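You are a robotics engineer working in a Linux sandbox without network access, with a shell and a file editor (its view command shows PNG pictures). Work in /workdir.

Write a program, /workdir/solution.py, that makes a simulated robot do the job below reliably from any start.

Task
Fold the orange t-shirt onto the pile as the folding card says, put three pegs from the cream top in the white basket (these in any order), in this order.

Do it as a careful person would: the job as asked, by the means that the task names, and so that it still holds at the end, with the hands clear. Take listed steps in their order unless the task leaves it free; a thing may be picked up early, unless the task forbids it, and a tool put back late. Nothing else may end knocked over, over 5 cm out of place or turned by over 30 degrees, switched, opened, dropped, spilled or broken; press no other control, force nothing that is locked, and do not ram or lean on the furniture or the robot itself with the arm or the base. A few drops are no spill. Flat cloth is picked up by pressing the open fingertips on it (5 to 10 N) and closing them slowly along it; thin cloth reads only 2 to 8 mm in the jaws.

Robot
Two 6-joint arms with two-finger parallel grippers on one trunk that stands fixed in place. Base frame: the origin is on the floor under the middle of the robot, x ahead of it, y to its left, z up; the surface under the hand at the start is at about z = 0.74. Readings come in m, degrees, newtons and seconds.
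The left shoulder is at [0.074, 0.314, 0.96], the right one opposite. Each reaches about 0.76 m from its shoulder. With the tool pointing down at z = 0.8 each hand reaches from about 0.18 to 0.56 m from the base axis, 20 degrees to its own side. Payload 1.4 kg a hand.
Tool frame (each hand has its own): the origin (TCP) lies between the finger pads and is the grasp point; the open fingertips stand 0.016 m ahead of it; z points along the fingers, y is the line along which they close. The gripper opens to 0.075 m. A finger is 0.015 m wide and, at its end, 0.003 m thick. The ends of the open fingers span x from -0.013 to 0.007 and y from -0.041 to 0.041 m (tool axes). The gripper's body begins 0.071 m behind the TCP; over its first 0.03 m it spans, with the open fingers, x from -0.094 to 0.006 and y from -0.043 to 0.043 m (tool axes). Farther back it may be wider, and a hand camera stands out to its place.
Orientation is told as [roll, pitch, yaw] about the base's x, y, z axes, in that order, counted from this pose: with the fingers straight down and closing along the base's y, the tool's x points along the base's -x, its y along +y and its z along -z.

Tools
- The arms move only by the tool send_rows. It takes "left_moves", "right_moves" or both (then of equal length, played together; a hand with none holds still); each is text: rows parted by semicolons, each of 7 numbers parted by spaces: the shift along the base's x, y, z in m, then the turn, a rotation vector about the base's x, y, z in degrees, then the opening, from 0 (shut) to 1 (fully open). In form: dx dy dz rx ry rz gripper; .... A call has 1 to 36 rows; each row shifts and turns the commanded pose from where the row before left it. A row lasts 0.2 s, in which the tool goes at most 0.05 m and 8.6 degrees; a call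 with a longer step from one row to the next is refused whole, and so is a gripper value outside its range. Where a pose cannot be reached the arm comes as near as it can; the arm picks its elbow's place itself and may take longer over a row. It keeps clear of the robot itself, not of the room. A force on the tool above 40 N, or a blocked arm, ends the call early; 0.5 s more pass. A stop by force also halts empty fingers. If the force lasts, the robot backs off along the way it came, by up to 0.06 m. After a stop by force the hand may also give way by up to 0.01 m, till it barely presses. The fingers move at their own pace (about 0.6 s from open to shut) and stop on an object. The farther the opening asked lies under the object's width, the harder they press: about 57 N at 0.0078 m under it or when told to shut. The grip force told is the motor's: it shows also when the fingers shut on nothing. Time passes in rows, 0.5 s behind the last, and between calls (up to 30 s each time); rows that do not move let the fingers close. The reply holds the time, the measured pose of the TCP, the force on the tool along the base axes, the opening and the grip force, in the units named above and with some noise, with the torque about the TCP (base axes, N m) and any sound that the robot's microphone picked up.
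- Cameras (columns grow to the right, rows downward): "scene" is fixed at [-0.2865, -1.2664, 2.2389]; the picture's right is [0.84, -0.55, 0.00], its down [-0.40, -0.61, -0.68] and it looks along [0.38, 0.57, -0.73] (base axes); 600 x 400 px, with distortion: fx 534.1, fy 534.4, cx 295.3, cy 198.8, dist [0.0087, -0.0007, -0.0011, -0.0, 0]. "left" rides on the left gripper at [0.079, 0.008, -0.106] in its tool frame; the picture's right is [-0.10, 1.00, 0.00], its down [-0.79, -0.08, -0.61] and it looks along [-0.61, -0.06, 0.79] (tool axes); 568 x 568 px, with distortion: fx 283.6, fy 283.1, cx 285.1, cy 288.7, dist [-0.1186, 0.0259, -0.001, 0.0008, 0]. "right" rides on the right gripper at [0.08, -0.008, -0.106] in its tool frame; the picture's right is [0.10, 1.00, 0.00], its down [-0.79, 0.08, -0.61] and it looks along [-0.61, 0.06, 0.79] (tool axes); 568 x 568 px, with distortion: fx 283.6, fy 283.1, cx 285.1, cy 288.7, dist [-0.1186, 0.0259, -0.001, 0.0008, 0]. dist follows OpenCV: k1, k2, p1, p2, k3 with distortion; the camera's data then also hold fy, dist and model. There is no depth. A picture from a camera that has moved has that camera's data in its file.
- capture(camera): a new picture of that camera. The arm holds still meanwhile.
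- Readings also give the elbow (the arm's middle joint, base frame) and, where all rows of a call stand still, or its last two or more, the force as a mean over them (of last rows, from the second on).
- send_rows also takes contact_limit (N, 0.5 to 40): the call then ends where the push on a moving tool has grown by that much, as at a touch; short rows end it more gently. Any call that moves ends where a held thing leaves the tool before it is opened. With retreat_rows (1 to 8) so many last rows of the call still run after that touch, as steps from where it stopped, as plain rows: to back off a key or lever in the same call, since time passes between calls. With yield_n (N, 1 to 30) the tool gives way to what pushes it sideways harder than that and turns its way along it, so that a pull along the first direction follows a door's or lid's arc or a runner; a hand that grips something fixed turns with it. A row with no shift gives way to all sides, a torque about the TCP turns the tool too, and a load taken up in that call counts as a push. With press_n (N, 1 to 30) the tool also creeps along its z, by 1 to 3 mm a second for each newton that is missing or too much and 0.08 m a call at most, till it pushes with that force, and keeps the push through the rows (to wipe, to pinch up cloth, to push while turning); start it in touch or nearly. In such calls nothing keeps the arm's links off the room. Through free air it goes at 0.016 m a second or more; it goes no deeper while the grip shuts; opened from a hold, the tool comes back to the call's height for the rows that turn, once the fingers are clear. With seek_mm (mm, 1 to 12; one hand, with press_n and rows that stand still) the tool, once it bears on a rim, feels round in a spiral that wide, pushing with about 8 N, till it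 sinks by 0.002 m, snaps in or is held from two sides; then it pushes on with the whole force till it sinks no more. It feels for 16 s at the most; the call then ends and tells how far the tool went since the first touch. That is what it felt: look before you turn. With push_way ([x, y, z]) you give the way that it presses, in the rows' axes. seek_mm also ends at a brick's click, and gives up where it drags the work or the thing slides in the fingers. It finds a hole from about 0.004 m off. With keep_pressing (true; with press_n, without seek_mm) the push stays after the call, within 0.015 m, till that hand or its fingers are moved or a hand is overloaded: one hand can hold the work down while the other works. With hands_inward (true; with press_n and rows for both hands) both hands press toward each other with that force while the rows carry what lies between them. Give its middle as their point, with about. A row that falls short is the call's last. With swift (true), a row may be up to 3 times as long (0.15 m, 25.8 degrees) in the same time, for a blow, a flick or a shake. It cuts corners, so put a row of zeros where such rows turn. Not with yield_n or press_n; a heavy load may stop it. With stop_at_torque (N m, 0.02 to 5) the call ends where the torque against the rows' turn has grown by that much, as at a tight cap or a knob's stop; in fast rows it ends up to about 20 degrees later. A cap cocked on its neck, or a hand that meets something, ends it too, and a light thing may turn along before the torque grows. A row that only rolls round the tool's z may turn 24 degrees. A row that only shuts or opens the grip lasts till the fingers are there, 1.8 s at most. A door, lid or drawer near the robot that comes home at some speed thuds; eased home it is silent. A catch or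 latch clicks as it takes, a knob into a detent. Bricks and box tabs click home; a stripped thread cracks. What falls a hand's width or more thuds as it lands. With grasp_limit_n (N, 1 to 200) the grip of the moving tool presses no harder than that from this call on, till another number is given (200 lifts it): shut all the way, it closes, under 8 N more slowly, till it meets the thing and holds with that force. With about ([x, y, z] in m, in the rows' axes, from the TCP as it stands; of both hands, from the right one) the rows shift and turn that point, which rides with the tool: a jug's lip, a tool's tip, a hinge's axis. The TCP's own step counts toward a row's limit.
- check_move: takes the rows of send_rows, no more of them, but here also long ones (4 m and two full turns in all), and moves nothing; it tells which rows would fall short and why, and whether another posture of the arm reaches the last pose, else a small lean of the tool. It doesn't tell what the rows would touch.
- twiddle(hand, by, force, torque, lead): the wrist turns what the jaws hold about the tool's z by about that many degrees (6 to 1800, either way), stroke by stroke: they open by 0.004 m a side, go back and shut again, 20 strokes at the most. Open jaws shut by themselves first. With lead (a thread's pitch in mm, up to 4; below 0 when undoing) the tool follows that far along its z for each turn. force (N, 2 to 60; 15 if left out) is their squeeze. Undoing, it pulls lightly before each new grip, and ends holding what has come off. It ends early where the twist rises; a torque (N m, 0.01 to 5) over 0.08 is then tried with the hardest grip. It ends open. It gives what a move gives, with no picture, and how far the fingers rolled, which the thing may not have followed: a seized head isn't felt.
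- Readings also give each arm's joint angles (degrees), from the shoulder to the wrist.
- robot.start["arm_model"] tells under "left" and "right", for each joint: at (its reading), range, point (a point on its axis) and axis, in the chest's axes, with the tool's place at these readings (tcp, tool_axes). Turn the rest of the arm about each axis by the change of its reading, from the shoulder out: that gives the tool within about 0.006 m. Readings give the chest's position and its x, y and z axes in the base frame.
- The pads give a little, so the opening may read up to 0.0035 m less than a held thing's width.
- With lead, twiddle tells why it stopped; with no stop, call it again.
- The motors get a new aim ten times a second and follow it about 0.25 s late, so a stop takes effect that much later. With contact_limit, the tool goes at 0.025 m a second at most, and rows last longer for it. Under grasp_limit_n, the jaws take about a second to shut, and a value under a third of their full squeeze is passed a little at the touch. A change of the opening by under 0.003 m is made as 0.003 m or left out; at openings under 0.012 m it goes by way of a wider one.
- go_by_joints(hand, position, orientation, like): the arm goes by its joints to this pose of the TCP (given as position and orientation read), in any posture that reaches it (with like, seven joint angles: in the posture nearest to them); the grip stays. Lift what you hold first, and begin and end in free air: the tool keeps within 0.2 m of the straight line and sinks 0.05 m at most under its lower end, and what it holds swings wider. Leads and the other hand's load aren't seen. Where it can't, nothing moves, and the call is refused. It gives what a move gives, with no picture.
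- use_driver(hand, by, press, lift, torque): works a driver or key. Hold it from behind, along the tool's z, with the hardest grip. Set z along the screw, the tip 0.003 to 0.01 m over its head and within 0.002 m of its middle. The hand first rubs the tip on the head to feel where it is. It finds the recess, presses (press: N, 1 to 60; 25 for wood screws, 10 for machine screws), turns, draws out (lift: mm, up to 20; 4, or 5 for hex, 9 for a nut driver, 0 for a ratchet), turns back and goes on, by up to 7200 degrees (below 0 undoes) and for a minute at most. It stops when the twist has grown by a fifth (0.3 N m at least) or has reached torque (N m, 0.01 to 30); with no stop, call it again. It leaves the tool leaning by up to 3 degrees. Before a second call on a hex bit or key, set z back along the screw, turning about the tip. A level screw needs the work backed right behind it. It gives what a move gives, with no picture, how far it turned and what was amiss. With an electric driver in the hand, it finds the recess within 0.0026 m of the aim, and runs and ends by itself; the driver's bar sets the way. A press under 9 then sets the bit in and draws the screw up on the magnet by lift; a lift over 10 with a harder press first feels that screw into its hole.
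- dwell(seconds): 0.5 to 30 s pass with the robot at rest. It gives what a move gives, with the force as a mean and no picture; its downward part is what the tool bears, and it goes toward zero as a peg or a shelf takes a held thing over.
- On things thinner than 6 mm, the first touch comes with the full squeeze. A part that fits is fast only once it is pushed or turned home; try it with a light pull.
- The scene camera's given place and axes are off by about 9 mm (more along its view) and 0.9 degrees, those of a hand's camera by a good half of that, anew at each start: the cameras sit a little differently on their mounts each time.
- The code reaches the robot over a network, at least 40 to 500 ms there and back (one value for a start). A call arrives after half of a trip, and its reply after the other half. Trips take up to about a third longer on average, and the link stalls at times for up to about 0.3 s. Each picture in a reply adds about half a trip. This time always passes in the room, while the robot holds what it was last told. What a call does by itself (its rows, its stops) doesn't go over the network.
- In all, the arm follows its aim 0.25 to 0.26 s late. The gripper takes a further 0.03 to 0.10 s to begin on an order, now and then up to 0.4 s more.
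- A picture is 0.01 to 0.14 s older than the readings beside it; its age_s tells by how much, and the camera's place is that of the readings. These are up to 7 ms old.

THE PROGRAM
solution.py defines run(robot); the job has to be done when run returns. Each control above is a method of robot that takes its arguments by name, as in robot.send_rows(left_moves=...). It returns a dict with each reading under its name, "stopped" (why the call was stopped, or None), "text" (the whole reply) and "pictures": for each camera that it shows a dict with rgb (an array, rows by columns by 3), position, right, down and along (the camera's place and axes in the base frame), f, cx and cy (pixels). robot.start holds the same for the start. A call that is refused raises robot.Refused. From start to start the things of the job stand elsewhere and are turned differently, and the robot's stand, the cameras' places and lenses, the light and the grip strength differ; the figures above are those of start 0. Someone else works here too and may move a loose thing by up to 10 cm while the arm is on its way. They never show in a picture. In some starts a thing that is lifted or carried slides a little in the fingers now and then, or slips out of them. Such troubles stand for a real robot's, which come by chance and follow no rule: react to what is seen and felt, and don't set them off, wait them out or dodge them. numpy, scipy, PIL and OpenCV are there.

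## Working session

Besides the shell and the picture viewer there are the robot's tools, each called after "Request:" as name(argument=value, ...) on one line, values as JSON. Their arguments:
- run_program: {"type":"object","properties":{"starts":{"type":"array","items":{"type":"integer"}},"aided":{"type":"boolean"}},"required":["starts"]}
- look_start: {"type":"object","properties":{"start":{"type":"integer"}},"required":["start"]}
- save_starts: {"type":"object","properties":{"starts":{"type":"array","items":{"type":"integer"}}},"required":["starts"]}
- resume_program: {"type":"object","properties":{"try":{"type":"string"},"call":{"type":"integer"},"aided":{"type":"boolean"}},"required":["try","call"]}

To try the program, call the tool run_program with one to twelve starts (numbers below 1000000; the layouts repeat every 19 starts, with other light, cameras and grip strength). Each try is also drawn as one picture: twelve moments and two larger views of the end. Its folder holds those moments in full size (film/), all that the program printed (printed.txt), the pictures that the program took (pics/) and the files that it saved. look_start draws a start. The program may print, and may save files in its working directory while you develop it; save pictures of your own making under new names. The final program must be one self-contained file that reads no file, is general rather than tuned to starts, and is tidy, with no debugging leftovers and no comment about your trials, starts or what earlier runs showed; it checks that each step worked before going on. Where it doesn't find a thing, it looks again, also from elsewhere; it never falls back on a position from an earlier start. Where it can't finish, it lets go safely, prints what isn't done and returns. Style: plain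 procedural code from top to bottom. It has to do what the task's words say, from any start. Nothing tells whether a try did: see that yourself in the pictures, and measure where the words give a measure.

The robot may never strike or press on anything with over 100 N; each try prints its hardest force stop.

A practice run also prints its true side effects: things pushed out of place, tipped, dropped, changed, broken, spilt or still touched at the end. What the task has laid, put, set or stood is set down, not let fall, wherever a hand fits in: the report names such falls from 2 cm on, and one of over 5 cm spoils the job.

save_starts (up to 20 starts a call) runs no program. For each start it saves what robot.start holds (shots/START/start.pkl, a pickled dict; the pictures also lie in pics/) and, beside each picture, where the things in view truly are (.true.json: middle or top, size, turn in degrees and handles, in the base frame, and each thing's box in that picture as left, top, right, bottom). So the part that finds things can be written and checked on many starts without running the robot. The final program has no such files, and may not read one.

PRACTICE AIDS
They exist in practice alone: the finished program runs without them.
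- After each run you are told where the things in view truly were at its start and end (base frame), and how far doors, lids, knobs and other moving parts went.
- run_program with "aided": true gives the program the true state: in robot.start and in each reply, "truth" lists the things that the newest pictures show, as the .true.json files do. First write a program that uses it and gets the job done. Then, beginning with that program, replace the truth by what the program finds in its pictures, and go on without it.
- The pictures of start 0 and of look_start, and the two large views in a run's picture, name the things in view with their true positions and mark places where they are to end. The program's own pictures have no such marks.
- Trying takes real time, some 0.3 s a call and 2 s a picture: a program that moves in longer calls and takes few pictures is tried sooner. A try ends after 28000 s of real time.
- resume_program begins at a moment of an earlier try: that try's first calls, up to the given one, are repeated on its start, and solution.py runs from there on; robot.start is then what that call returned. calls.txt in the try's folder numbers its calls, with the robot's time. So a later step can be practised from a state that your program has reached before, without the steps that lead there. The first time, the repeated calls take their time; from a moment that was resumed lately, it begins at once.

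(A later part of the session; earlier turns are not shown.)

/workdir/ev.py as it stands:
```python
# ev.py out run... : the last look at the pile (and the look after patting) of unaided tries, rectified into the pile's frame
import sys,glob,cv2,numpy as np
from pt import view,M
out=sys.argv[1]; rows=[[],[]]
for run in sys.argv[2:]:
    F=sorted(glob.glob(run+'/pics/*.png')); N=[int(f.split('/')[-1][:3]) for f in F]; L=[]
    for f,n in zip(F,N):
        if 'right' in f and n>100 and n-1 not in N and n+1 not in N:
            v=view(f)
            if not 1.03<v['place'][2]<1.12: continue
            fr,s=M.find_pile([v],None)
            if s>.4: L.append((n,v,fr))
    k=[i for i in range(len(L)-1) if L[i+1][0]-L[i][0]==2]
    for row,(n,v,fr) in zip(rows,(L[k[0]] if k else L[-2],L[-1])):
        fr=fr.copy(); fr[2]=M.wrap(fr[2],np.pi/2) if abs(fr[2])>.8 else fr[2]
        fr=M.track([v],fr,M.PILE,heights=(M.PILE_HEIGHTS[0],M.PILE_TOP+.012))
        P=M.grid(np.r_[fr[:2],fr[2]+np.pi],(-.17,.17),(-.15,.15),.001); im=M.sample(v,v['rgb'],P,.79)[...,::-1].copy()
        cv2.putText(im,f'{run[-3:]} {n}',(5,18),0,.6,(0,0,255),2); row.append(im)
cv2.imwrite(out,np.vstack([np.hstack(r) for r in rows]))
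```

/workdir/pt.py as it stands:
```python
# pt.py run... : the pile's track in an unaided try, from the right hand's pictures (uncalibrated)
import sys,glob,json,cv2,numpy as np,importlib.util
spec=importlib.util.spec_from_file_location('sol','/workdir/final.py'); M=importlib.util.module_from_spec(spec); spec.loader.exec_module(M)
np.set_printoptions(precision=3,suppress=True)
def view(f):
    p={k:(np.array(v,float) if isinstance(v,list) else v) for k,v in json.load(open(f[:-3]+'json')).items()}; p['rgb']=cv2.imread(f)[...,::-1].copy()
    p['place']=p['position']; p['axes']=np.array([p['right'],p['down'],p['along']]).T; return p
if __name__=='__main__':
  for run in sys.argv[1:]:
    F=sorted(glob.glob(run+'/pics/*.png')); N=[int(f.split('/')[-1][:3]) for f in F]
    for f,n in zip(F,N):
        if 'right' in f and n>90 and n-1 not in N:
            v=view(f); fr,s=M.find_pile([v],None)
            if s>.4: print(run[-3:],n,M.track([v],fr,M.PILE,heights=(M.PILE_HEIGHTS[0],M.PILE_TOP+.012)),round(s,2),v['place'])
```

```bash
cd /workdir; cat half.py | grep -v -E "^\s*(say|keep|mark|stage|snap)\(" | sed -n '1,96p;138,200p'; diff old/final_033.py final.py
```

```text
# ---------------------------------------------------------------- folding along the length

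# How the strip's hem and the packet's open end are pinched.
HEM_END = {"heights": STRIP_HEIGHTS, "opening": 0.044, "roll": 0.06, "floor": CLOTH, "hover": 0.04}
OPEN_END = {"heights": PACKET_HEIGHTS, "opening": 0.052, "roll": 0.15, "floor": CLOTH + 0.002, "hover": 0.055}


def side_by_side(frame, u, z, v=LANE, further=0.0):
    """Both hands over the cloth's edges, leaning away from each other so far that the arms keep clear, or further."""
    lean = 0.46 + 9 * max(0.059 - v, 0.0) + further
    return {hand: (at(to_world(frame, [u, SIDE[hand] * v]), z), tool_axes(frame[2] - SIDE[hand] * np.pi / 2, lean))
            for hand in HANDS}


def turning_hands(first):
    """The hand nearer to the strip's hem and the one nearer to its collar."""
    return ("right", "left") if np.sin(first[2]) > 0 else ("left", "right")


def far_hold(job, first, goal):
    """The spot near the collar by which to turn the strip, and how far from the arm's base it comes to lie."""
    near, far = turning_hands(first)
    for spot in np.linspace([0.34, 0.045], [0.26, 0.01], 5) * [1, SIDE[near]]:
        distance = np.linalg.norm(to_world(goal, spot) - job[far]["base"])
        if distance < 0.63:
            break
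    return spot, distance


def folding_place(job, first):
    """A free place for the strip, hem toward the robot, where both hands reach well."""
    home, best = to_world(first, MIDDLE), (np.inf, None)
    points, things = filled(STRIP), things_on_table(job)
    for angle in np.arange(-0.3, 0.46, 0.15):
        for y in home[1] + np.arange(-0.12, 0.161, 0.02):
            frame = frame_at([0.0, y], angle)
            frame[0] += max(job["edge"] + 0.015 - to_world(frame, STRIP)[:, 0].min(),
                            0.25 - min(tip[0] for tip, _ in side_by_side(frame, 0.018, CLOTH).values()))
            spot, distance = far_hold(job, first, frame)
            way = turning(first, frame)[3::3] + [frame]
            cost = (0.3 * abs(angle) + 0.6 * abs(y - home[1]) + 2 * (0.34 - spot[0]) + 20 * max(distance - 0.63, 0.0)
                    + 10 * max(np.linalg.norm(to_world(frame, [0.21, 0.07]) - job["right"]["base"]) - 0.53, 0.0)
                    + max(crowding(job, things, to_world(step, points)) for step in way))
            if cost < best[0]:
                cost += max(strain(job, side_by_side(frame, u, z)) for u, z in ((0.018, CLOTH), (0.33, CLOTH + 0.03)))
                best = min(best, (cost, frame), key=cost_of)
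    if best[1] is None:
        raise Trouble("there is no place within reach to fold the t-shirt")
    return best[1]


def turning(first, last):
    """Frames that turn the strip evenly and shift it mostly at the beginning."""
    return frames_between(first, last, lead=lambda share: np.sin(share * np.pi / 2))


def steady_yaw(job, hand, spot, first, last):
    """The yaw to begin with so that the wrist has most room to turn with the cloth."""
    outward = np.mean([bearing(to_world(frame, spot) - job[hand]["base"]) for frame in (first, last)])
    return outward - wrap(last[2] - first[2]) / 2


def look_at_strip(job, strip):
    views = overview(job, to_world(strip, [0.12, 0]))
    return measure_strip(views, find_near(job, views, strip, STRIP, STRIP_HEIGHTS[1])), views


def turn_strip(job, strip):
    """Slides the strip round till its hem is toward the robot; returns its frame and the pictures that show it."""
    goal = folding_place(job, strip)
    near, far = turning_hands(strip)
    spots = ((near, [0.055, -SIDE[near] * 0.04], 0.5), (far, far_hold(job, strip, goal)[0], 0.15))
    for _ in range(3):
        slide(job, {hand: (spot, steady_yaw(job, hand, spot, strip, goal), lean) for hand, spot, lean in spots},
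              turning(strip, goal), CLOTH + 0.002)
        apart = {hand: (job[hand]["goal"][0] + [0, SIDE[hand] * 0.08, 0.03], job[hand]["goal"][1]) for hand in HANDS}
        move(job, (FAST, {hand: within_reach(job, hand, *pose, 0.8) + (None,) for hand, pose in apart.items()}))
        strip, views = look_at_strip(job, goal)
        if np.linalg.norm(strip[:2] - goal[:2]) < 0.045 and abs(wrap(strip[2] - goal[2])) < 0.2:
            return strip, views
    raise Trouble("the t-shirt does not turn round")


def end_grasp(job, hand, frame, edge, lane, opening, roll):
    """A pinch with one finger just off the cloth's near end and the other on it, leaning no more than the reach asks."""
    u = edge + opening / 2 - 0.005
    poses = [side_by_side(frame, u, CLOTH, lane, further)[hand] for further in np.arange(0, 0.3, 0.04)]
    poses = [(tip, rolled(within_roll(job, hand, tip, axes, 0.12), heading(frame[2]), roll)) for tip, axes in poses]
    tip, axes = within_reach(job, hand, *max(poses, key=lambda pose: min(inverse(job[hand], *pose)[1], 0.07)))
    return tip[:2], axes, opening


def pinch_end(job, views, frame, end, least):
    """Pinches all layers at both corners of the near end, which lies about at the frame's origin.
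    return track(views, strip, STRIP, np.minimum(STRIP[:, 0], np.roll(STRIP[:, 0], -1)) > 0.4, STRIP_HEIGHTS)


def half_fold(job, strip, views):
    """Lifts the hem, which draws the collar nearer, and lays it over the shoulders; returns the packet's frame."""
    held = pinch_end(job, views, strip, HEM_END, 0.0025)
    if held is None:
        strip, views = look_at_strip(job, strip)
        held = pinch_end(job, views, strip, HEM_END, 0.0018)
    if held is None:
        raise Trouble("the fingers do not get hold of the hem")
    (hem, aside, v, more), height = held, 0.18
    before = to_frame(strip, to_world(find_collar(views, strip), NECK))
    shoulders = to_frame(strip, to_world(centred(views, strip, (0.27, 0.41))[0], [0.34, 0]))
    carry_end(job, [(hem, CLOTH + z, v + 0.02 * z) for z in np.linspace(0.014, height, 8)])
    views = [look(job, hand) for hand in HANDS]
    after = to_frame(strip, to_world(find_collar(views, shifted(strip, 0.064 - height)), NECK))
    neck = shifted(strip, after[0], shoulders[1] + 0.6 * (after[1] - before[1]))
    landing = shifted(neck, -0.033 - 0.3 * sum(more.values()), aside)
    carry_end(job, arch(hem, landing, CLOTH + height, CLOTH + 0.017, v + 0.004, 2.5))
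    trim(job, [hand for hand in HANDS if shortfall(job, hand)[2] < 0], 0.6 * UP)
    let_go(job, {hand: (1.0 + 22 * more[hand]) * heading(neck[2] + SIDE[hand] * 0.25) for hand in HANDS})
    return shifted(neck, -0.08)
744c744,748
<     """Lowers the hand to this pose, or so much beyond it, and stops where it meets something."""
---
>     """Lowers the hand to this pose, or so much beyond it, and stops where it meets something.
> 
>     The farther the arm is stretched out, the softer it is and the more its joints' friction shows as a force.
>     """
>     limit = np.interp(np.linalg.norm(tip[:2] - job[hand]["base"]), [0.52, 0.62], [6.0, 14.0])
749,751c753,755
<         heights = np.arange(min(true_pose(job, hand)[0][2], tip[2] + 0.02) - 0.003, tip[2] - beyond, -0.003)
<         whole = len(heights) == 0 or play(job, {hand: [(at(tip, z), axes, grip) for z in heights]}, contact_limit=6)
<         if whole or true_pose(job, hand)[0][2] < tip[2] + 0.011:
---
>         heights = np.arange(tip[2] - beyond, min(job[hand]["goal"][0][2], tip[2] + 0.02) + 0.001, 0.003)[::-1]
>         whole = play(job, {hand: [(at(tip, z), axes, grip) for z in heights]}, contact_limit=limit)
>         if true_pose(job, hand)[0][2] < tip[2] + 0.011:
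752a757,758
>         if whole:
>             trim(job, [hand], 0.5)
1467c1473
<               for y in np.arange(-0.36, -0.05, 0.01) for swing in np.arange(-0.075, 0.46, 0.075)]
---
>               for y in np.arange(-0.36, -0.05, 0.01) for swing in np.arange(-0.15, 0.46, 0.075)]
1472,1473c1478,1479
<     """Slides the pile to where both hands reach over it."""
<     goal = laying_place(job, packet)
---
>     """Slides the pile to where both hands reach over it, and from where it can be steered back."""
>     home, goal = job["pile"], laying_place(job, packet)
1477c1483
<         swing = (goal[2] - job["pile"][2] - 0.4 * (goal[1] - job["pile"][1])) / 0.6
---
>         swing = (goal[2] - job["pile"][2] - 0.23 * (goal[1] - job["pile"][1])) / 0.87
1482c1488,1489
<         if np.linalg.norm(job["pile"][:2] - goal[:2]) < 0.03:
---
>         worse = next_push(job["pile"], home)[2] - next_push(goal, home)[2]
>         if np.linalg.norm(job["pile"][:2] - goal[:2]) < 0.03 and worse < 1.3:
1517c1524
<     near, far = shifted(pile, -PILE[1, 0] - 0.032), shifted(pile, 0.058 - 0.3 * sum(more.values()))
---
>     near, far = shifted(pile, -PILE[1, 0] - 0.03), shifted(pile, 0.06 - 0.3 * sum(more.values()))
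```

```bash
cd /workdir; for r in runs/034*; do echo $r; awk '/^MARK round/{delete a; n=0} /^MARK drawn/{for(i=0;i<n;i++) print "  " substr(a[i],1,100); exit} /^(PILE|cheapest)/{a[n++]=$0}' $r/say.txt; done; for f in core cloth see fold half xfer pegs exp dev; do cp $f.py old/${f}_035.py; done; cp final.py old/final_035.py; cp final.py solution.py; python3 -c "import ast;ast.parse(open('solution.py').read())"; grep -n -E "say\(|truth|mark\(|keep\(|stage\(|open\(" solution.py
```

```text
runs/034_start200
  PILE [ 0.4608 -0.6106  0.4691] [10.3819 -2.4852 -1.2574] error [-0.0976  0.5521  4.0907] 0.8161664 s
  cheapest 0.9020929840862797 [ 0.395  -0.24    0.3191] 0.9020929840862797
  PILE [ 0.3972 -0.2402  0.2797] [  2.2054  -0.1544 -39.4269] error [ -3.6333   8.6793 -45.7099] 0.737
runs/034_start211
  PILE [ 0.4692 -0.6591 -0.2235] [ 1.7856 -7.6274 44.0875] error [-2.955   0.9332 -5.9252] 0.79636496 
  cheapest 1.5650345471291547 [ 0.425  -0.32    0.2265] 1.5650345471291547
  PILE [ 0.44   -0.3308  0.248 ] [ 14.9539 -10.7692  21.445 ] error [  0.9095   1.5597 -23.1723] 0.765
runs/034_start214
  PILE [ 0.4502 -0.6125  0.2006] [ 4.4973 -3.0346 30.1259] error [9.3462 7.4586 4.2597] 0.78535944 sta
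  cheapest 0.7443819886382789 [ 0.425  -0.25    0.0506] 0.7166819222716752
  PILE [ 0.4333 -0.2598  0.0898] [ 8.3437 -9.7973 39.2274] error [ 2.6208  5.7255 33.1134] 0.7370726 s
runs/034_start215
  PILE [ 0.4633 -0.4458 -0.3898] [ 2.8667 -3.6514  0.6952] error [ 10.4333  12.1004 -28.7648] 0.728898
  cheapest 0.8630321486400473 [ 0.485  -0.18    0.0602] 0.8630321486400473
  PILE [ 0.4837 -0.1934  0.0814] [ -1.3009 -13.4008  21.2238] error [2.707  4.846  6.1267] 0.6926503 s
runs/034_start222
  PILE [ 0.4732 -0.5408 -0.0327] [ 1.534  -3.5959 35.9487] error [-4.2843  0.1314  0.0672] 0.7686176 s
  cheapest 0.4841104852054274 [ 0.425  -0.21    0.1173] 0.4841104852054274
  PILE [ 0.433  -0.2118  0.0798] [  7.9704  -1.7933 -37.4754] error [0.8985 2.9568 7.8721] 0.75075316 
runs/034_start226
  PILE [ 0.4785 -0.5271 -0.304 ] [ 0.6889 -2.5373  2.9624] error [ -0.7033   4.2041 -50.4429] 0.811239
  cheapest 1.1013016099579342 [ 0.485 -0.24   0.146] 1.1013016099579342
  PILE [ 0.4893 -0.244   0.1413] [ 4.3058 -3.9801 -4.7068] error [  0.5625   6.3845 -41.482 ] 0.772650
```

Request:
run_program(starts=[228,231,232,235,236,237])

```text
start 228: the program ran to its end; ended at 455 s after 242 calls; force stops 0; side effects: none; picture: runs/035_start228/film.png
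truly, at the start (base frame, m): orange t-shirt middle [0.465, -0.079, 0.742], its own corners (two of the hem, then the upper outer ends) [[0.63, -0.312, 0.742], [0.297, -0.309, 0.742], [0.213, 0.038, 0.743], [0.718, 0.034, 0.743]], the middle of its top edge [0.466, 0.124, 0.742], 100% lying open; peg middle [0.22, -0.562, 0.746], turned -78.0 degrees; white basket top [0.424, 0.294, 0.744], turned -95.0 degrees; peg middle [0.338, 0.467, 0.746], turned -148.0 degrees; peg middle [0.436, 0.449, 0.746], turned 176.0 degrees; folded orange t-shirt middle [0.397, -0.503, 0.771], turned -92.0 degrees; folded orange t-shirt middle [0.395, -0.503, 0.75], turned -95.0 degrees; white basket middle [0.424, 0.294, 0.765], turned -95.0 degrees; blue scrap tray middle [0.28, -0.71, 0.751], turned -90.0 degrees
truly, at the end (base frame, m): orange t-shirt middle [0.395, -0.495, 0.792], its own corners (two of the hem, then the upper outer ends) [[0.505, -0.494, 0.796], [0.506, -0.534, 0.797], [0.392, -0.457, 0.795], [0.407, -0.546, 0.79]], the middle of its top edge [0.49, -0.507, 0.798], 26% lying open; peg middle [0.425, 0.301, 0.75], turned 179.0 degrees; white basket top [0.427, 0.303, 0.744], turned -95.0 degrees; peg middle [0.423, 0.341, 0.75], turned -169.0 degrees; peg middle [0.436, 0.299, 0.762], turned -2.0 degrees; folded orange t-shirt middle [0.398, -0.505, 0.771], turned -95.0 degrees; white basket middle [0.427, 0.303, 0.765], turned -95.0 degrees; folded orange t-shirt middle [0.396, -0.508, 0.75], turned -98.0 degrees; blue scrap tray middle [0.28, -0.71, 0.751], turned -90.0 degrees

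start 231: the program ran to its end; ended at 427 s after 241 calls; force stops 0; side effects: none; picture: runs/035_start231/film.png
truly, at the start (base frame, m): orange t-shirt middle [0.465, 0.009, 0.742], its own corners (two of the hem, then the upper outer ends) [[0.295, 0.238, 0.742], [0.629, 0.243, 0.742], [0.719, -0.103, 0.743], [0.214, -0.109, 0.743]], the middle of its top edge [0.468, -0.194, 0.742], 100% lying open; peg middle [0.537, -0.613, 0.746], turned 54.0 degrees; white basket top [0.444, 0.425, 0.744], turned -81.0 degrees; peg middle [0.255, 0.39, 0.746], turned 168.0 degrees; peg middle [0.411, 0.652, 0.746], turned -37.0 degrees; blue scrap tray middle [0.28, -0.61, 0.751], turned -90.0 degrees; folded orange t-shirt middle [0.376, -0.388, 0.771], turned -80.0 degrees; folded orange t-shirt middle [0.375, -0.378, 0.75], turned -83.0 degrees; new wheel middle [0.265, -0.745, 0.75], turned -90.0 degrees; white basket middle [0.444, 0.425, 0.765], turned -81.0 degrees; folding card middle [0.725, -0.421, 0.881], turned -103.0 degrees; gumball machine leaflet middle [0.679, -0.815, 0.873], turned -90.0 degrees
truly, at the end (base frame, m): orange t-shirt middle [0.371, -0.39, 0.792], its own corners (two of the hem, then the upper outer ends) [[0.477, -0.353, 0.799], [0.468, -0.384, 0.798], [0.397, -0.341, 0.79], [0.379, -0.411, 0.794]], the middle of its top edge [0.471, -0.377, 0.801], 26% lying open; peg middle [0.445, 0.415, 0.75], turned 19.0 degrees; white basket top [0.45, 0.416, 0.744], turned -78.0 degrees; peg middle [0.444, 0.375, 0.75], turned -169.0 degrees; peg middle [0.45, 0.415, 0.762], turned -164.0 degrees; folded orange t-shirt middle [0.38, -0.392, 0.771], turned -83.0 degrees; folded orange t-shirt middle [0.38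, -0.386, 0.75], turned -86.0 degrees; white basket middle [0.45, 0.416, 0.765], turned -78.0 degrees; blue scrap tray middle [0.28, -0.61, 0.751], turned -90.0 degrees

start 232: the program ran to its end; ended at 495 s after 249 calls; force stops 0; side effects: none; picture: runs/035_start232/film.png
truly, at the start (base frame, m): orange t-shirt middle [0.466, 0.021, 0.742], its own corners (two of the hem, then the upper outer ends) [[0.588, -0.237, 0.742], [0.261, -0.177, 0.742], [0.239, 0.18, 0.743], [0.735, 0.088, 0.743]], the middle of its top edge [0.503, 0.22, 0.742], 100% lying open; peg middle [0.406, 0.571, 0.746], turned -41.0 degrees; white basket top [0.664, 0.392, 0.744], turned -13.0 degrees; peg middle [0.339, 0.445, 0.746], turned 64.0 degrees; peg middle [0.517, -0.586, 0.746], turned 110.0 degrees; folded orange t-shirt middle [0.399, -0.384, 0.771], turned -90.0 degrees; folded orange t-shirt middle [0.397, -0.382, 0.75], turned -93.0 degrees; blue scrap tray middle [0.28, -0.61, 0.751], turned -90.0 degrees; new wheel middle [0.265, -0.745, 0.75], turned -90.0 degrees; folding card middle [0.762, -0.398, 0.881], turned -88.0 degrees
truly, at the end (base frame, m): orange t-shirt middle [0.396, -0.377, 0.792], its own corners (two of the hem, then the upper outer ends) [[0.507, -0.355, 0.793], [0.505, -0.417, 0.792], [0.404, -0.329, 0.795], [0.42, -0.429, 0.791]], the middle of its top edge [0.5, -0.375, 0.791], 27% lying open; peg middle [0.641, 0.408, 0.75], turned -169.0 degrees; white basket top [0.669, 0.394, 0.744], turned -13.0 degrees; peg middle [0.654, 0.357, 0.75], turned -16.0 degrees; peg middle [0.654, 0.459, 0.75], turned 172.0 degrees; folded orange t-shirt middle [0.398, -0.382, 0.771], turned -92.0 degrees; folded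 orange t-shirt middle [0.397, -0.383, 0.75], turned -95.0 degrees; blue scrap tray middle [0.28, -0.61, 0.751], turned -90.0 degrees

start 235: the program ran to its end; ended at 479 s after 241 calls; force stops 0; side effects: none; picture: runs/035_start235/film.png
truly, at the start (base frame, m): orange t-shirt middle [0.564, -0.191, 0.742], its own corners (two of the hem, then the upper outer ends) [[0.444, 0.068, 0.742], [0.771, 0.005, 0.742], [0.79, -0.352, 0.743], [0.294, -0.256, 0.743]], the middle of its top edge [0.525, -0.39, 0.742], 100% lying open; peg middle [0.373, -0.571, 0.746], turned 114.0 degrees; white basket top [0.552, 0.199, 0.744], turned -75.0 degrees; peg middle [0.348, 0.297, 0.746], turned -174.0 degrees; peg middle [0.34, 0.18, 0.746], turned 50.0 degrees; white basket middle [0.552, 0.199, 0.765], turned -75.0 degrees
truly, at the end (base frame, m): orange t-shirt middle [0.569, -0.584, 0.794], its own corners (two of the hem, then the upper outer ends) [[0.676, -0.518, 0.799], [0.682, -0.593, 0.792], [0.576, -0.55, 0.798], [0.576, -0.615, 0.792]], the middle of its top edge [0.66, -0.565, 0.788], 28% lying open; peg middle [0.508, 0.219, 0.75], turned 168.0 degrees; white basket top [0.547, 0.201, 0.744], turned -75.0 degrees; peg middle [0.51, 0.171, 0.75], turned -17.0 degrees; peg middle [0.588, 0.183, 0.75], turned -102.0 degrees; white basket middle [0.547, 0.201, 0.765], turned -75.0 degrees; folded orange t-shirt middle [0.563, -0.581, 0.771], turned -78.0 degrees; folded orange t-shirt middle [0.565, -0.577, 0.75], turned -81.0 degrees; blue scrap tray middle [0.38, -0.81, 0.751], turned -90.0 degrees

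start 236: the program ran to its end; ended at 413 s after 246 calls; force stops 0; side effects: none; picture: runs/035_start236/film.png
truly, at the start (base frame, m): orange t-shirt middle [0.465, 0.008, 0.742], its own corners (two of the hem, then the upper outer ends) [[0.289, 0.233, 0.742], [0.622, 0.247, 0.742], [0.722, -0.096, 0.743], [0.218, -0.117, 0.743]], the middle of its top edge [0.474, -0.194, 0.742], 100% lying open; peg middle [0.415, 0.588, 0.746], turned -40.0 degrees; white basket top [0.421, 0.401, 0.744], turned -86.0 degrees; peg middle [0.446, -0.617, 0.746], turned -135.0 degrees; peg middle [0.249, 0.39, 0.746], turned 150.0 degrees; folded orange t-shirt middle [0.38, -0.346, 0.771], turned -76.0 degrees; folded orange t-shirt middle [0.379, -0.337, 0.75], turned -78.0 degrees; white basket middle [0.421, 0.401, 0.765], turned -86.0 degrees; blue scrap tray middle [0.28, -0.61, 0.751], turned -90.0 degrees; folding card middle [0.7, -0.368, 0.881], turned -91.0 degrees; new wheel middle [0.265, -0.745, 0.75], turned -90.0 degrees
truly, at the end (base frame, m): orange t-shirt middle [0.374, -0.355, 0.793], its own corners (two of the hem, then the upper outer ends) [[0.478, -0.313, 0.794], [0.474, -0.348, 0.793], [0.394, -0.343, 0.786], [0.387, -0.392, 0.795]], the middle of its top edge [0.47, -0.336, 0.794], 26% lying open; peg middle [0.427, 0.397, 0.75], turned 14.0 degrees; white basket top [0.421, 0.401, 0.744], turned -86.0 degrees; peg middle [0.436, 0.35, 0.75], turned -149.0 degrees; peg middle [0.377, 0.435, 0.75], turned 46.0 degrees; folded orange t-shirt middle [0.384, -0.352, 0.771], turned -79.0 degrees; folded orange t-shirt middle [0.384, -0.344, 0.75], turned -82.0 degrees; white basket middle [0.421, 0.401, 0.765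], turned -86.0 degrees; blue scrap tray middle [0.28, -0.61, 0.751], turned -90.0 degrees; folding card middle [0.7, -0.368, 0.881], turned -91.0 degrees

start 237: the program ran to its end; ended at 530 s after 252 calls; force stops 0; side effects: none; picture: runs/035_start237/film.png
truly, at the start (base frame, m): orange t-shirt middle [0.464, -0.291, 0.742], its own corners (two of the hem, then the upper outer ends) [[0.332, -0.038, 0.742], [0.662, -0.086, 0.742], [0.697, -0.441, 0.743], [0.198, -0.369, 0.743]], the middle of its top edge [0.435, -0.492, 0.742], 100% lying open; peg middle [0.325, 0.187, 0.746], turned 14.0 degrees; peg middle [0.361, 0.283, 0.746], turned -129.0 degrees; peg middle [0.268, -0.806, 0.746], turned -33.0 degrees; folded orange t-shirt middle [0.431, -0.646, 0.771], turned -95.0 degrees; folded orange t-shirt middle [0.429, -0.647, 0.75], turned -98.0 degrees
truly, at the end (base frame, m): orange t-shirt middle [0.426, -0.644, 0.792], its own corners (two of the hem, then the upper outer ends) [[0.545, -0.614, 0.794], [0.528, -0.693, 0.802], [0.43, -0.621, 0.786], [0.425, -0.634, 0.793]], the middle of its top edge [0.522, -0.657, 0.787], 28% lying open; peg middle [0.668, 0.178, 0.75], turned 168.0 degrees; white basket top [0.711, 0.193, 0.744], turned -161.0 degrees; peg middle [0.692, 0.23, 0.75], turned 18.0 degrees; peg middle [0.672, 0.198, 0.751], turned -7.0 degrees; folded orange t-shirt middle [0.433, -0.642, 0.771], turned -96.0 degrees; folded orange t-shirt middle [0.43, -0.651, 0.75], turned -98.0 degrees
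```

```bash
cd /workdir && cmp solution.py final.py && cmp final.py old/final_035.py && python3 ev.py v/a.png runs/035* && ls runs | tail -8
```

```text
034_start222
034_start226
035_start228
035_start231
035_start232
035_start235
035_start236
035_start237
```

View /workdir/v/a.png

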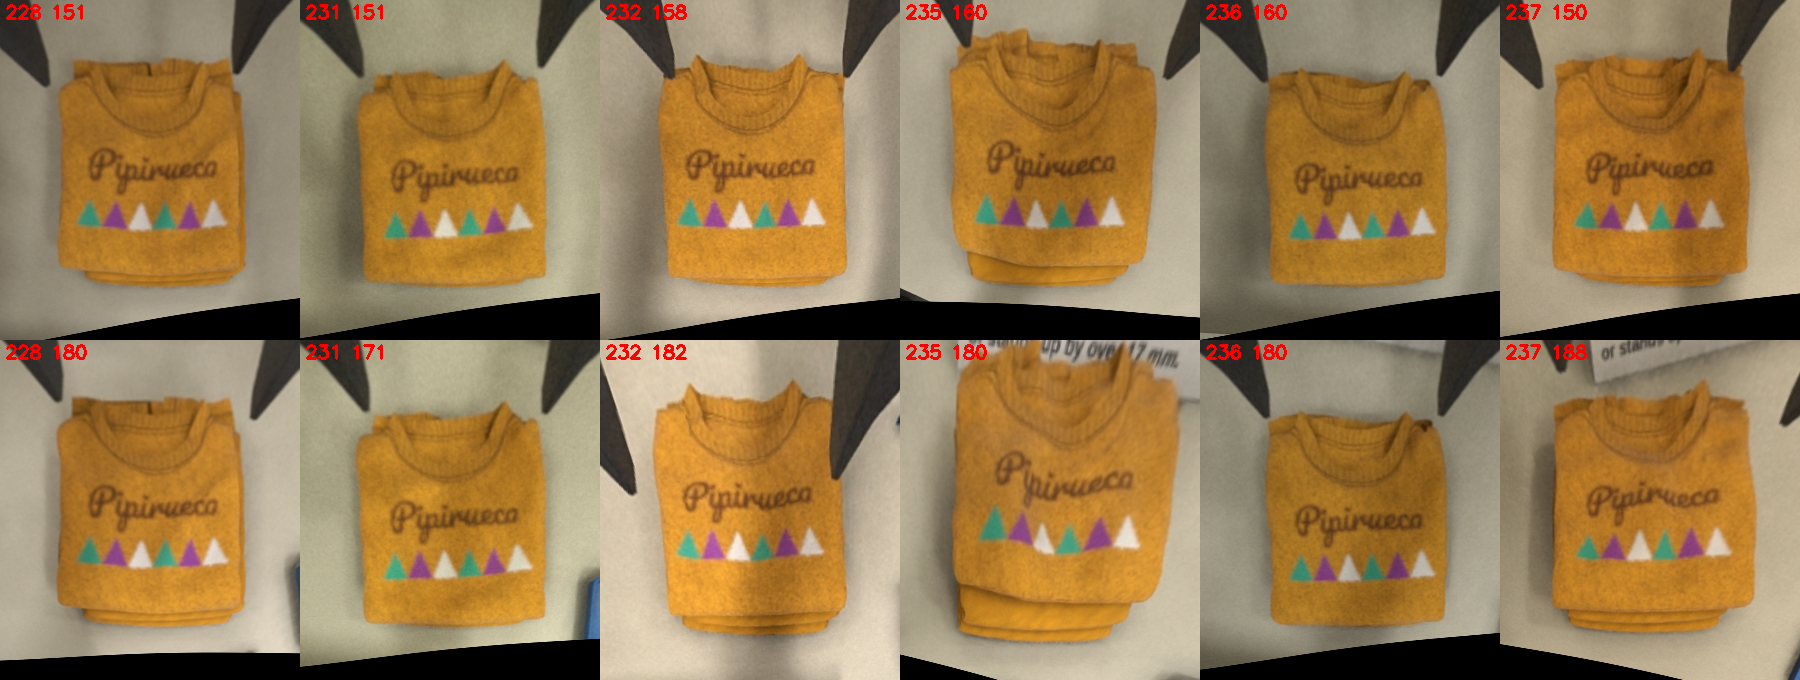

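```bash
cd /workdir && ls runs/035_start235 runs/035_start235/film; cat runs/035_start235/printed.txt | tail -40; cat ev.py; ls *.py
```

```text
runs/035_start235:
calls.txt
film
film.png
pics
printed.txt
solution.py

runs/035_start235/film:
00_0s.png
01_20s.png
02_44s.png
03_68s.png
04_99s.png
05_127s.png
06_153s.png
07_199s.png
08_250s.png
09_317s.png
10_396s.png
11_479s.png
# ev.py out run... : the last look at the pile (and the look after patting) of unaided tries, rectified into the pile's frame
import sys,glob,cv2,numpy as np
from pt import view,M
out=sys.argv[1]; rows=[[],[]]
for run in sys.argv[2:]:
    F=sorted(glob.glob(run+'/pics/*.png')); N=[int(f.split('/')[-1][:3]) for f in F]; L=[]
    for f,n in zip(F,N):
        if 'right' in f and n>100 and n-1 not in N and n+1 not in N:
            v=view(f)
            if not 1.03<v['place'][2]<1.12: continue
            fr,s=M.find_pile([v],None)
            if s>.4: L.append((n,v,fr))
    k=[i for i in range(len(L)-1) if L[i+1][0]-L[i][0]==2]
    for row,(n,v,fr) in zip(rows,(L[k[0]] if k else L[-2],L[-1])):
        fr=fr.copy(); fr[2]=M.wrap(fr[2],np.pi/2) if abs(fr[2])>.8 else fr[2]
        fr=M.track([v],fr,M.PILE,heights=(M.PILE_HEIGHTS[0],M.PILE_TOP+.012))
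        P=M.grid(np.r_[fr[:2],fr[2]+np.pi],(-.17,.17),(-.15,.15),.001); im=M.sample(v,v['rgb'],P,.79)[...,::-1].copy()
        cv2.putText(im,f'{run[-3:]} {n}',(5,18),0,.6,(0,0,255),2); row.append(im)
cv2.imwrite(out,np.vstack([np.hstack(r) for r in rows]))
b1.py
b2.py
bk.py
bk2.py
clear.py
cloth.py
consts.py
core.py
crop.py
ctop.py
dev.py
dr.py
dr2.py
e31.py
e32.py
e33.py
e34.py
e35.py
ed.py
ep.py
ev.py
exp.py
fc.py
film.py
fin.py
final.py
fl.py
fold.py
fric.py
half.py
hg.py
hg2.py
hm.py
kin.py
lat.py
lay.py
lib0.py
lint.py
lp.py
meas.py
mock.py
mont.py
mv.py
mv2.py
obs.py
p1.py
p2.py
pb.py
pe.py
pegs.py
ph.py
ph2.py
pp.py
pt.py
pv.py
r1.py
replay.py
rg.py
row.py
see.py
sh.py
sh2.py
sheet.py
solution.py
stiff.py
strip.py
sv.py
t1.py
t2.py
t3.py
tb.py
te.py
tips.py
top.py
tr.py
turn.py
tv.py
tv2.py
tw.py
tw2.py
up.py
up2.py
up3.py
vh.py
viz.py
vv.py
wl.py
xfer.py
zoom.py
```

View /workdir/runs/035_start235/film.png

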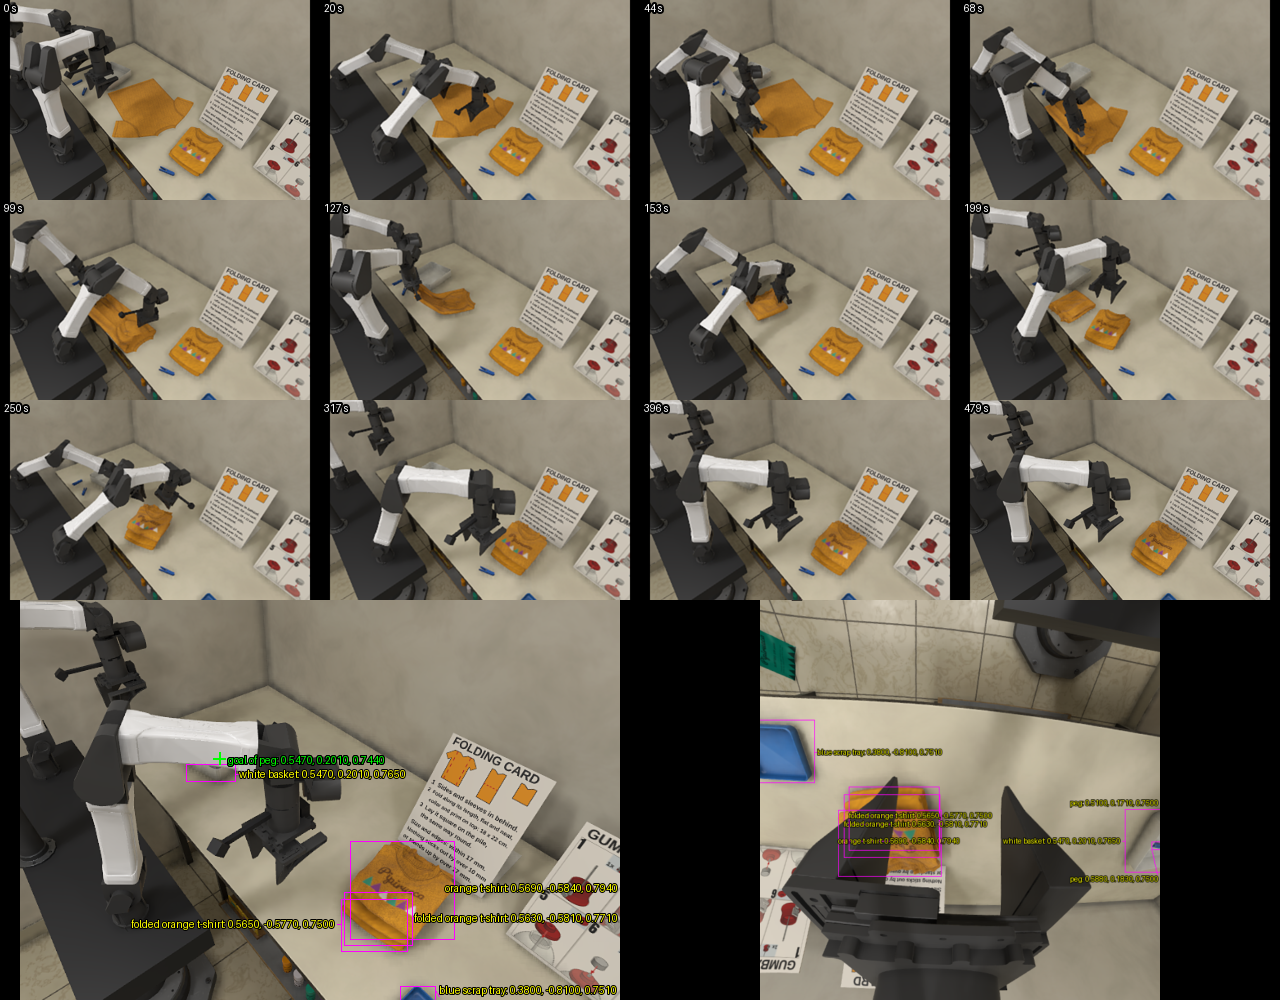

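```bash
cd /workdir && grep -n "def lay_on_pile" -A140 final.py | head -260; ls runs/035_start235/pics | tail -80 | grep png | tr '\n' ' '
```

```text
1611:def lay_on_pile(job, packet):
1612-    """Draws the pile near, turns the packet over onto it, pats it flat and pushes the pile back."""
1613-    measure_pile(job, PILE_TOP, packet)
1614-    home = job["pile"]
1615-    try:
1616-        draw_pile(job, packet)
1617-        turn_over(job, packet)
1618-        park(job, ["left"])
1619-        check_print(job)
1620-        pat_flat(job, "right")
1621-        check_square(job)
1622-    except Trouble:
1623-        free_hands(job)
1624-        park(job, ["left"])
1625-        raise
1626-    finally:
1627-        if not push_home(job, home):
1628-            print("Not done: the pile is not back in its place.")
1629-
1630-
1631-# ---------------------------------------------------------------- the pegs
1632-
1633-def hand_points(tip, axes, opening):
1634-    """Points on the fingers, the gripper's body and its camera."""
1635-    fingers = [[x, side * (opening / 2 + 0.004 + 0.2 * back), -back] for back in np.arange(0, 0.085, 0.012)
1636-               for x in (-0.013 - 0.3 * back, 0.007) for side in (-1, 1)]
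1637-    body = [[x, y, -0.087] for x in np.linspace(-0.094, 0.006, 6) for y in (-0.048, 0, 0.048)]
1638-    camera = [[x, y, -0.1] for x in (0.04, 0.06, 0.08, 0.104) for y in (-0.026, 0, 0.026)]
1639-    return tip + np.array(fingers + body + camera) @ axes.T
1640-
1641-
1642-def boxes_around(job, peg=None):
1643-    """All that stands on the table but this peg, as (frame, half length and half width, top)."""
1644-    basket, (length, width) = job["basket"], BASKET[1] - 0.005
1645-    walls = [(np.r_[to_world(basket, middle), basket[2]], np.array(half), BASKET_RIM) for side in (-1, 1)
1646-             for middle, half in (([side * length, 0], [0.006, width]), ([0, side * width], [length, 0.006]))]
1647-    return (walls + [(job["pile"], PILE[1] + 0.01, PILE_TOP + 0.045)]
1648-            + [thing + (TABLE + 0.03,) for thing in job["others"]]
1649-            + [(other, PEG, TABLE + 0.016) for other in job["pegs"] if other is not peg])
1650-
1651-
1652-def room_for(boxes, points):
1653-    """How far these points stay clear of the boxes."""
1654-    return min(np.c_[np.abs(to_frame(frame, points)) - half, points[:, 2] - top].max(1).min()
1655-               for frame, half, top in boxes)
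1656-
1657-
1658-def tried_at(job, peg):
1659-    """The tool's axes in the grasps that have failed at this place."""
1660-    return [axes for tip, axes in job["tried"] if np.linalg.norm(tip[:2] - peg[:2]) < 0.04]
1661-
1662-
1663-def peg_grasp(job, hand, peg):
1664-    """The pose that takes the peg by its sides, keeping off its neighbours and off whatever stands beyond it."""
1665-    boxes, best = boxes_around(job, peg), (np.inf, None)
1666-    far = np.linalg.norm(job["basket"][:2] - job["left"]["base"])
1667-    later_lean = np.clip(4 * (far - 0.52), 0, 0.7) if hand == "left" else 0.0
1668-    sideways = SIDE[hand] * (peg[1] - to_world(job["first"], MIDDLE)[1])
1669-    outermost, wrist_slack = [peg[0] > 0.42, sideways > 0.5], [0.02, min(0.02, 0.655 - sideways)]
1670-    ways = [(0.6 * abs(lean - later_lean) + 3 * abs(roll) + 1.2 * abs(skew) + 25 * abs(along),
1671-             yaw + skew, lean, roll, along)
1672-            for yaw in (peg[2], peg[2] + np.pi) for skew in (0, -0.25, 0.25, -0.5, 0.5)
1673-            for lean in np.arange(-0.6, 0.71, 0.1) for roll in np.arange(-0.3, 0.31, 0.1) for along in (0, -0.015, 0.015)]
1674-    for cost, yaw, lean, roll, along in sorted(ways):
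1675-        tip, axes = at(to_world(peg, [along, 0]), TABLE + 0.001), tool_axes(yaw, lean, roll)
1676-        if cost < best[0] and reaches(job, hand, tip, axes, 0.09) and reaches(job, hand, tip + 0.04 * UP, axes):
1677-            points = hand_points(tip, axes, PEG_OPENING)
1678-            wrist = np.array([tip - 0.182 * axes[:, 2], true_forward(job[hand], inverse(job[hand], tip, axes)[0])[2][3]])
1679-            beyond = [np.maximum((part - tip)[:, :2] * [1, SIDE[hand]] - slack, 0).max(0)
1680-                      for part, slack in ((points, 0.05), (wrist, wrist_slack))]
1681-            differences = [np.linalg.norm(turn_vector(axes @ tried.T)) for tried in tried_at(job, peg)]
1682-            cost += (80 * max(0.0, 0.01 - room_for(boxes, points)) + (15 * beyond[0] + 30 * beyond[1]) @ outermost
1683-                     + sum(max(0.0, 1.5 - 3 * difference) for difference in differences))
1684-            best = min(best, (cost, (tip, axes)), key=cost_of)
1685-    if best[1] is None:
1686-        raise Trouble("a peg is out of reach")
1687-    return best[1]
1688-
1689-
1690-def still_there(job, hand, peg):
1691-    """Looks at the peg from where the hand is, notes its place and tells whether it lies about as was thought."""
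1692-    view = look(job, hand)
1693-    seen = [frame for frame, half in blue_things(view) if 0.018 < half[0] < 0.052 and half[1] < 0.022
1694-            and not in_basket(job, frame) and np.linalg.norm(frame[:2] - peg[:2]) < 0.16]
1695-    if not seen:
1696-        return False
1697-    found = min(seen, key=lambda frame: np.linalg.norm(frame[:2] - peg[:2]))
1698-    change = np.r_[found[:2] - peg[:2], wrap(found[2] - peg[2], np.pi)]
1699-    peg += change
1700-    return np.linalg.norm(change[:2]) < 0.02 and abs(change[2]) < 0.25
1701-
1702-
1703-def approach_peg(job, hand, peg):
1704-    """Brings the open fingers low over the peg, looking at it on the way; returns the pose that takes it."""
1705-    grip = (PEG_OPENING / FULL_OPEN,)
1706-    for _ in range(4):
1707-        tip, axes = peg_grasp(job, hand, peg)
1708-        if not travel(job, {hand: over(job, hand, tip, axes, 0.11) + grip}):
1709-            job["tried"].append((tip, axes))
1710-        elif still_there(job, hand, peg):
1711-            (tip, axes), before = peg_grasp(job, hand, peg), peg.copy()
1712-            job["tried"].append((tip, axes))
1713-            if (travel(job, {hand: over(job, hand, tip, axes, 0.08) + grip})
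1714-                    and move(job, (0.03, {hand: over(job, hand, tip, axes, 0.04) + grip}))
1715-                    and still_there(job, hand, peg)):
1716-                return tip + at(peg - before, lowest_corner(axes, PEG_OPENING)), axes
1717-            lift_off(job, [hand], 0.07)
1718-    raise Trouble("the hand does not get to a peg")
1719-
1720-
1721-def pick_peg(job, hand, peg):
1722-    """Takes the peg and lifts it; returns its outline in the tool's axes."""
1723-    feel_down(job, hand, *approach_peg(job, hand, peg), PEG_OPENING / FULL_OPEN)
1724-    tip, axes = job[hand]["goal"]
1725-    if abs(axes[2, 1]) > 0.08:
1726-        play(job, {hand: [(tip - abs(axes[2, 1]) * (PEG_OPENING - opening) * 0.7 * UP, axes, opening / FULL_OPEN)
1727-                          for opening in (0.034, 0.026)]})
1728-    shut(job, [hand], 30)
1729-    tip, axes = true_pose(job, hand)
1730-    if not 0.006 < job["reply"][hand + "_width"] < 0.024:
1731-        raise Trouble("the fingers missed a peg")
1732-    move(job, (0.025, {hand: over(job, hand, tip, axes, 0.04) + (0.0,)}),
1733-         (FAST, {hand: over(job, hand, tip, axes, 0.11) + (0.0,)}))
1734-    job["pegs"], job["tried"] = [other for other in job["pegs"] if other is not peg], job["tried"][:-1]
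1735-    frame, level = np.r_[tip[:2], bearing(axes[:, 1]) - np.pi / 2], tip[2] - lowest_corner(axes, 2 * PEG[1])
1736-    outline = np.array([at(to_world(frame, [u, v]), level)
1737-                        for u in np.linspace(-PEG[0], PEG[0], 7) for v in (-PEG[1], PEG[1])])
1738-    return (outline - tip) @ axes
1739-
1740-
1741-def in_basket(job, peg):
1742-    return clearance([(job["basket"], BASKET[1])], peg[None, :2]) < 0
1743-
1744-
1745-def leaning_to(job, hand, tip, axes):
1746-    """The axes leaned away from the arm's base just enough to reach this place; None if that is not enough."""
1747-    across = np.cross(at(unit(tip[:2] - job[hand]["base"]), 0), UP)
1748-    leaned = (turn(lean * across) @ axes for lean in np.arange(0, 0.91, 0.05))
1749-    return next((axes for axes in leaned if reaches(job, hand, tip, axes, 0.07)), None)
1750-
1751-
104_right.png 113_left.png 114_right.png 116_right.png 126_right.png 128_left.png 129_right.png 131_left.png 132_right.png 147_left.png 148_right.png 155_right.png 160_right.png 162_right.png 171_right.png 180_right.png 183_left.png 184_right.png 186_left.png 187_right.png 189_left.png 192_left.png 195_left.png 203_left.png 205_left.png 213_left.png 216_left.png 224_left.png 226_left.png 236_right.png 239_right.png 254_left.png 257_left.png 265_left.png 267_left.png 275_left.png 276_right.png 278_left.png 279_right.png 281_left.png 
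```

```bash
cd /workdir && python3 - <<'E'
import cv2,numpy as np
r='runs/035_start235/'
a=cv2.imread(r+'film/11_479s.png'); print(a.shape)
ims=[]
h,w=a.shape[:2]
c=a[int(h*.52):int(h*.95),int(w*.48):int(w*.8)]
ims.append(cv2.resize(c,(600,540),interpolation=cv2.INTER_CUBIC))
for n in ('160_right','180_right'):
    b=cv2.imread(r+f'pics/{n}.png'); ims.append(cv2.resize(b,(540,540)))
row1=np.hstack(ims)
ims=[]
for n in ('155_right','171_right','184_right'):
    b=cv2.imread(r+f'pics/{n}.png'); ims.append(cv2.resize(b,(560,560)))
cv2.imwrite('v/a.png',np.vstack([row1,np.hstack(ims)]))
E
```

```text
(400, 640, 3)
```

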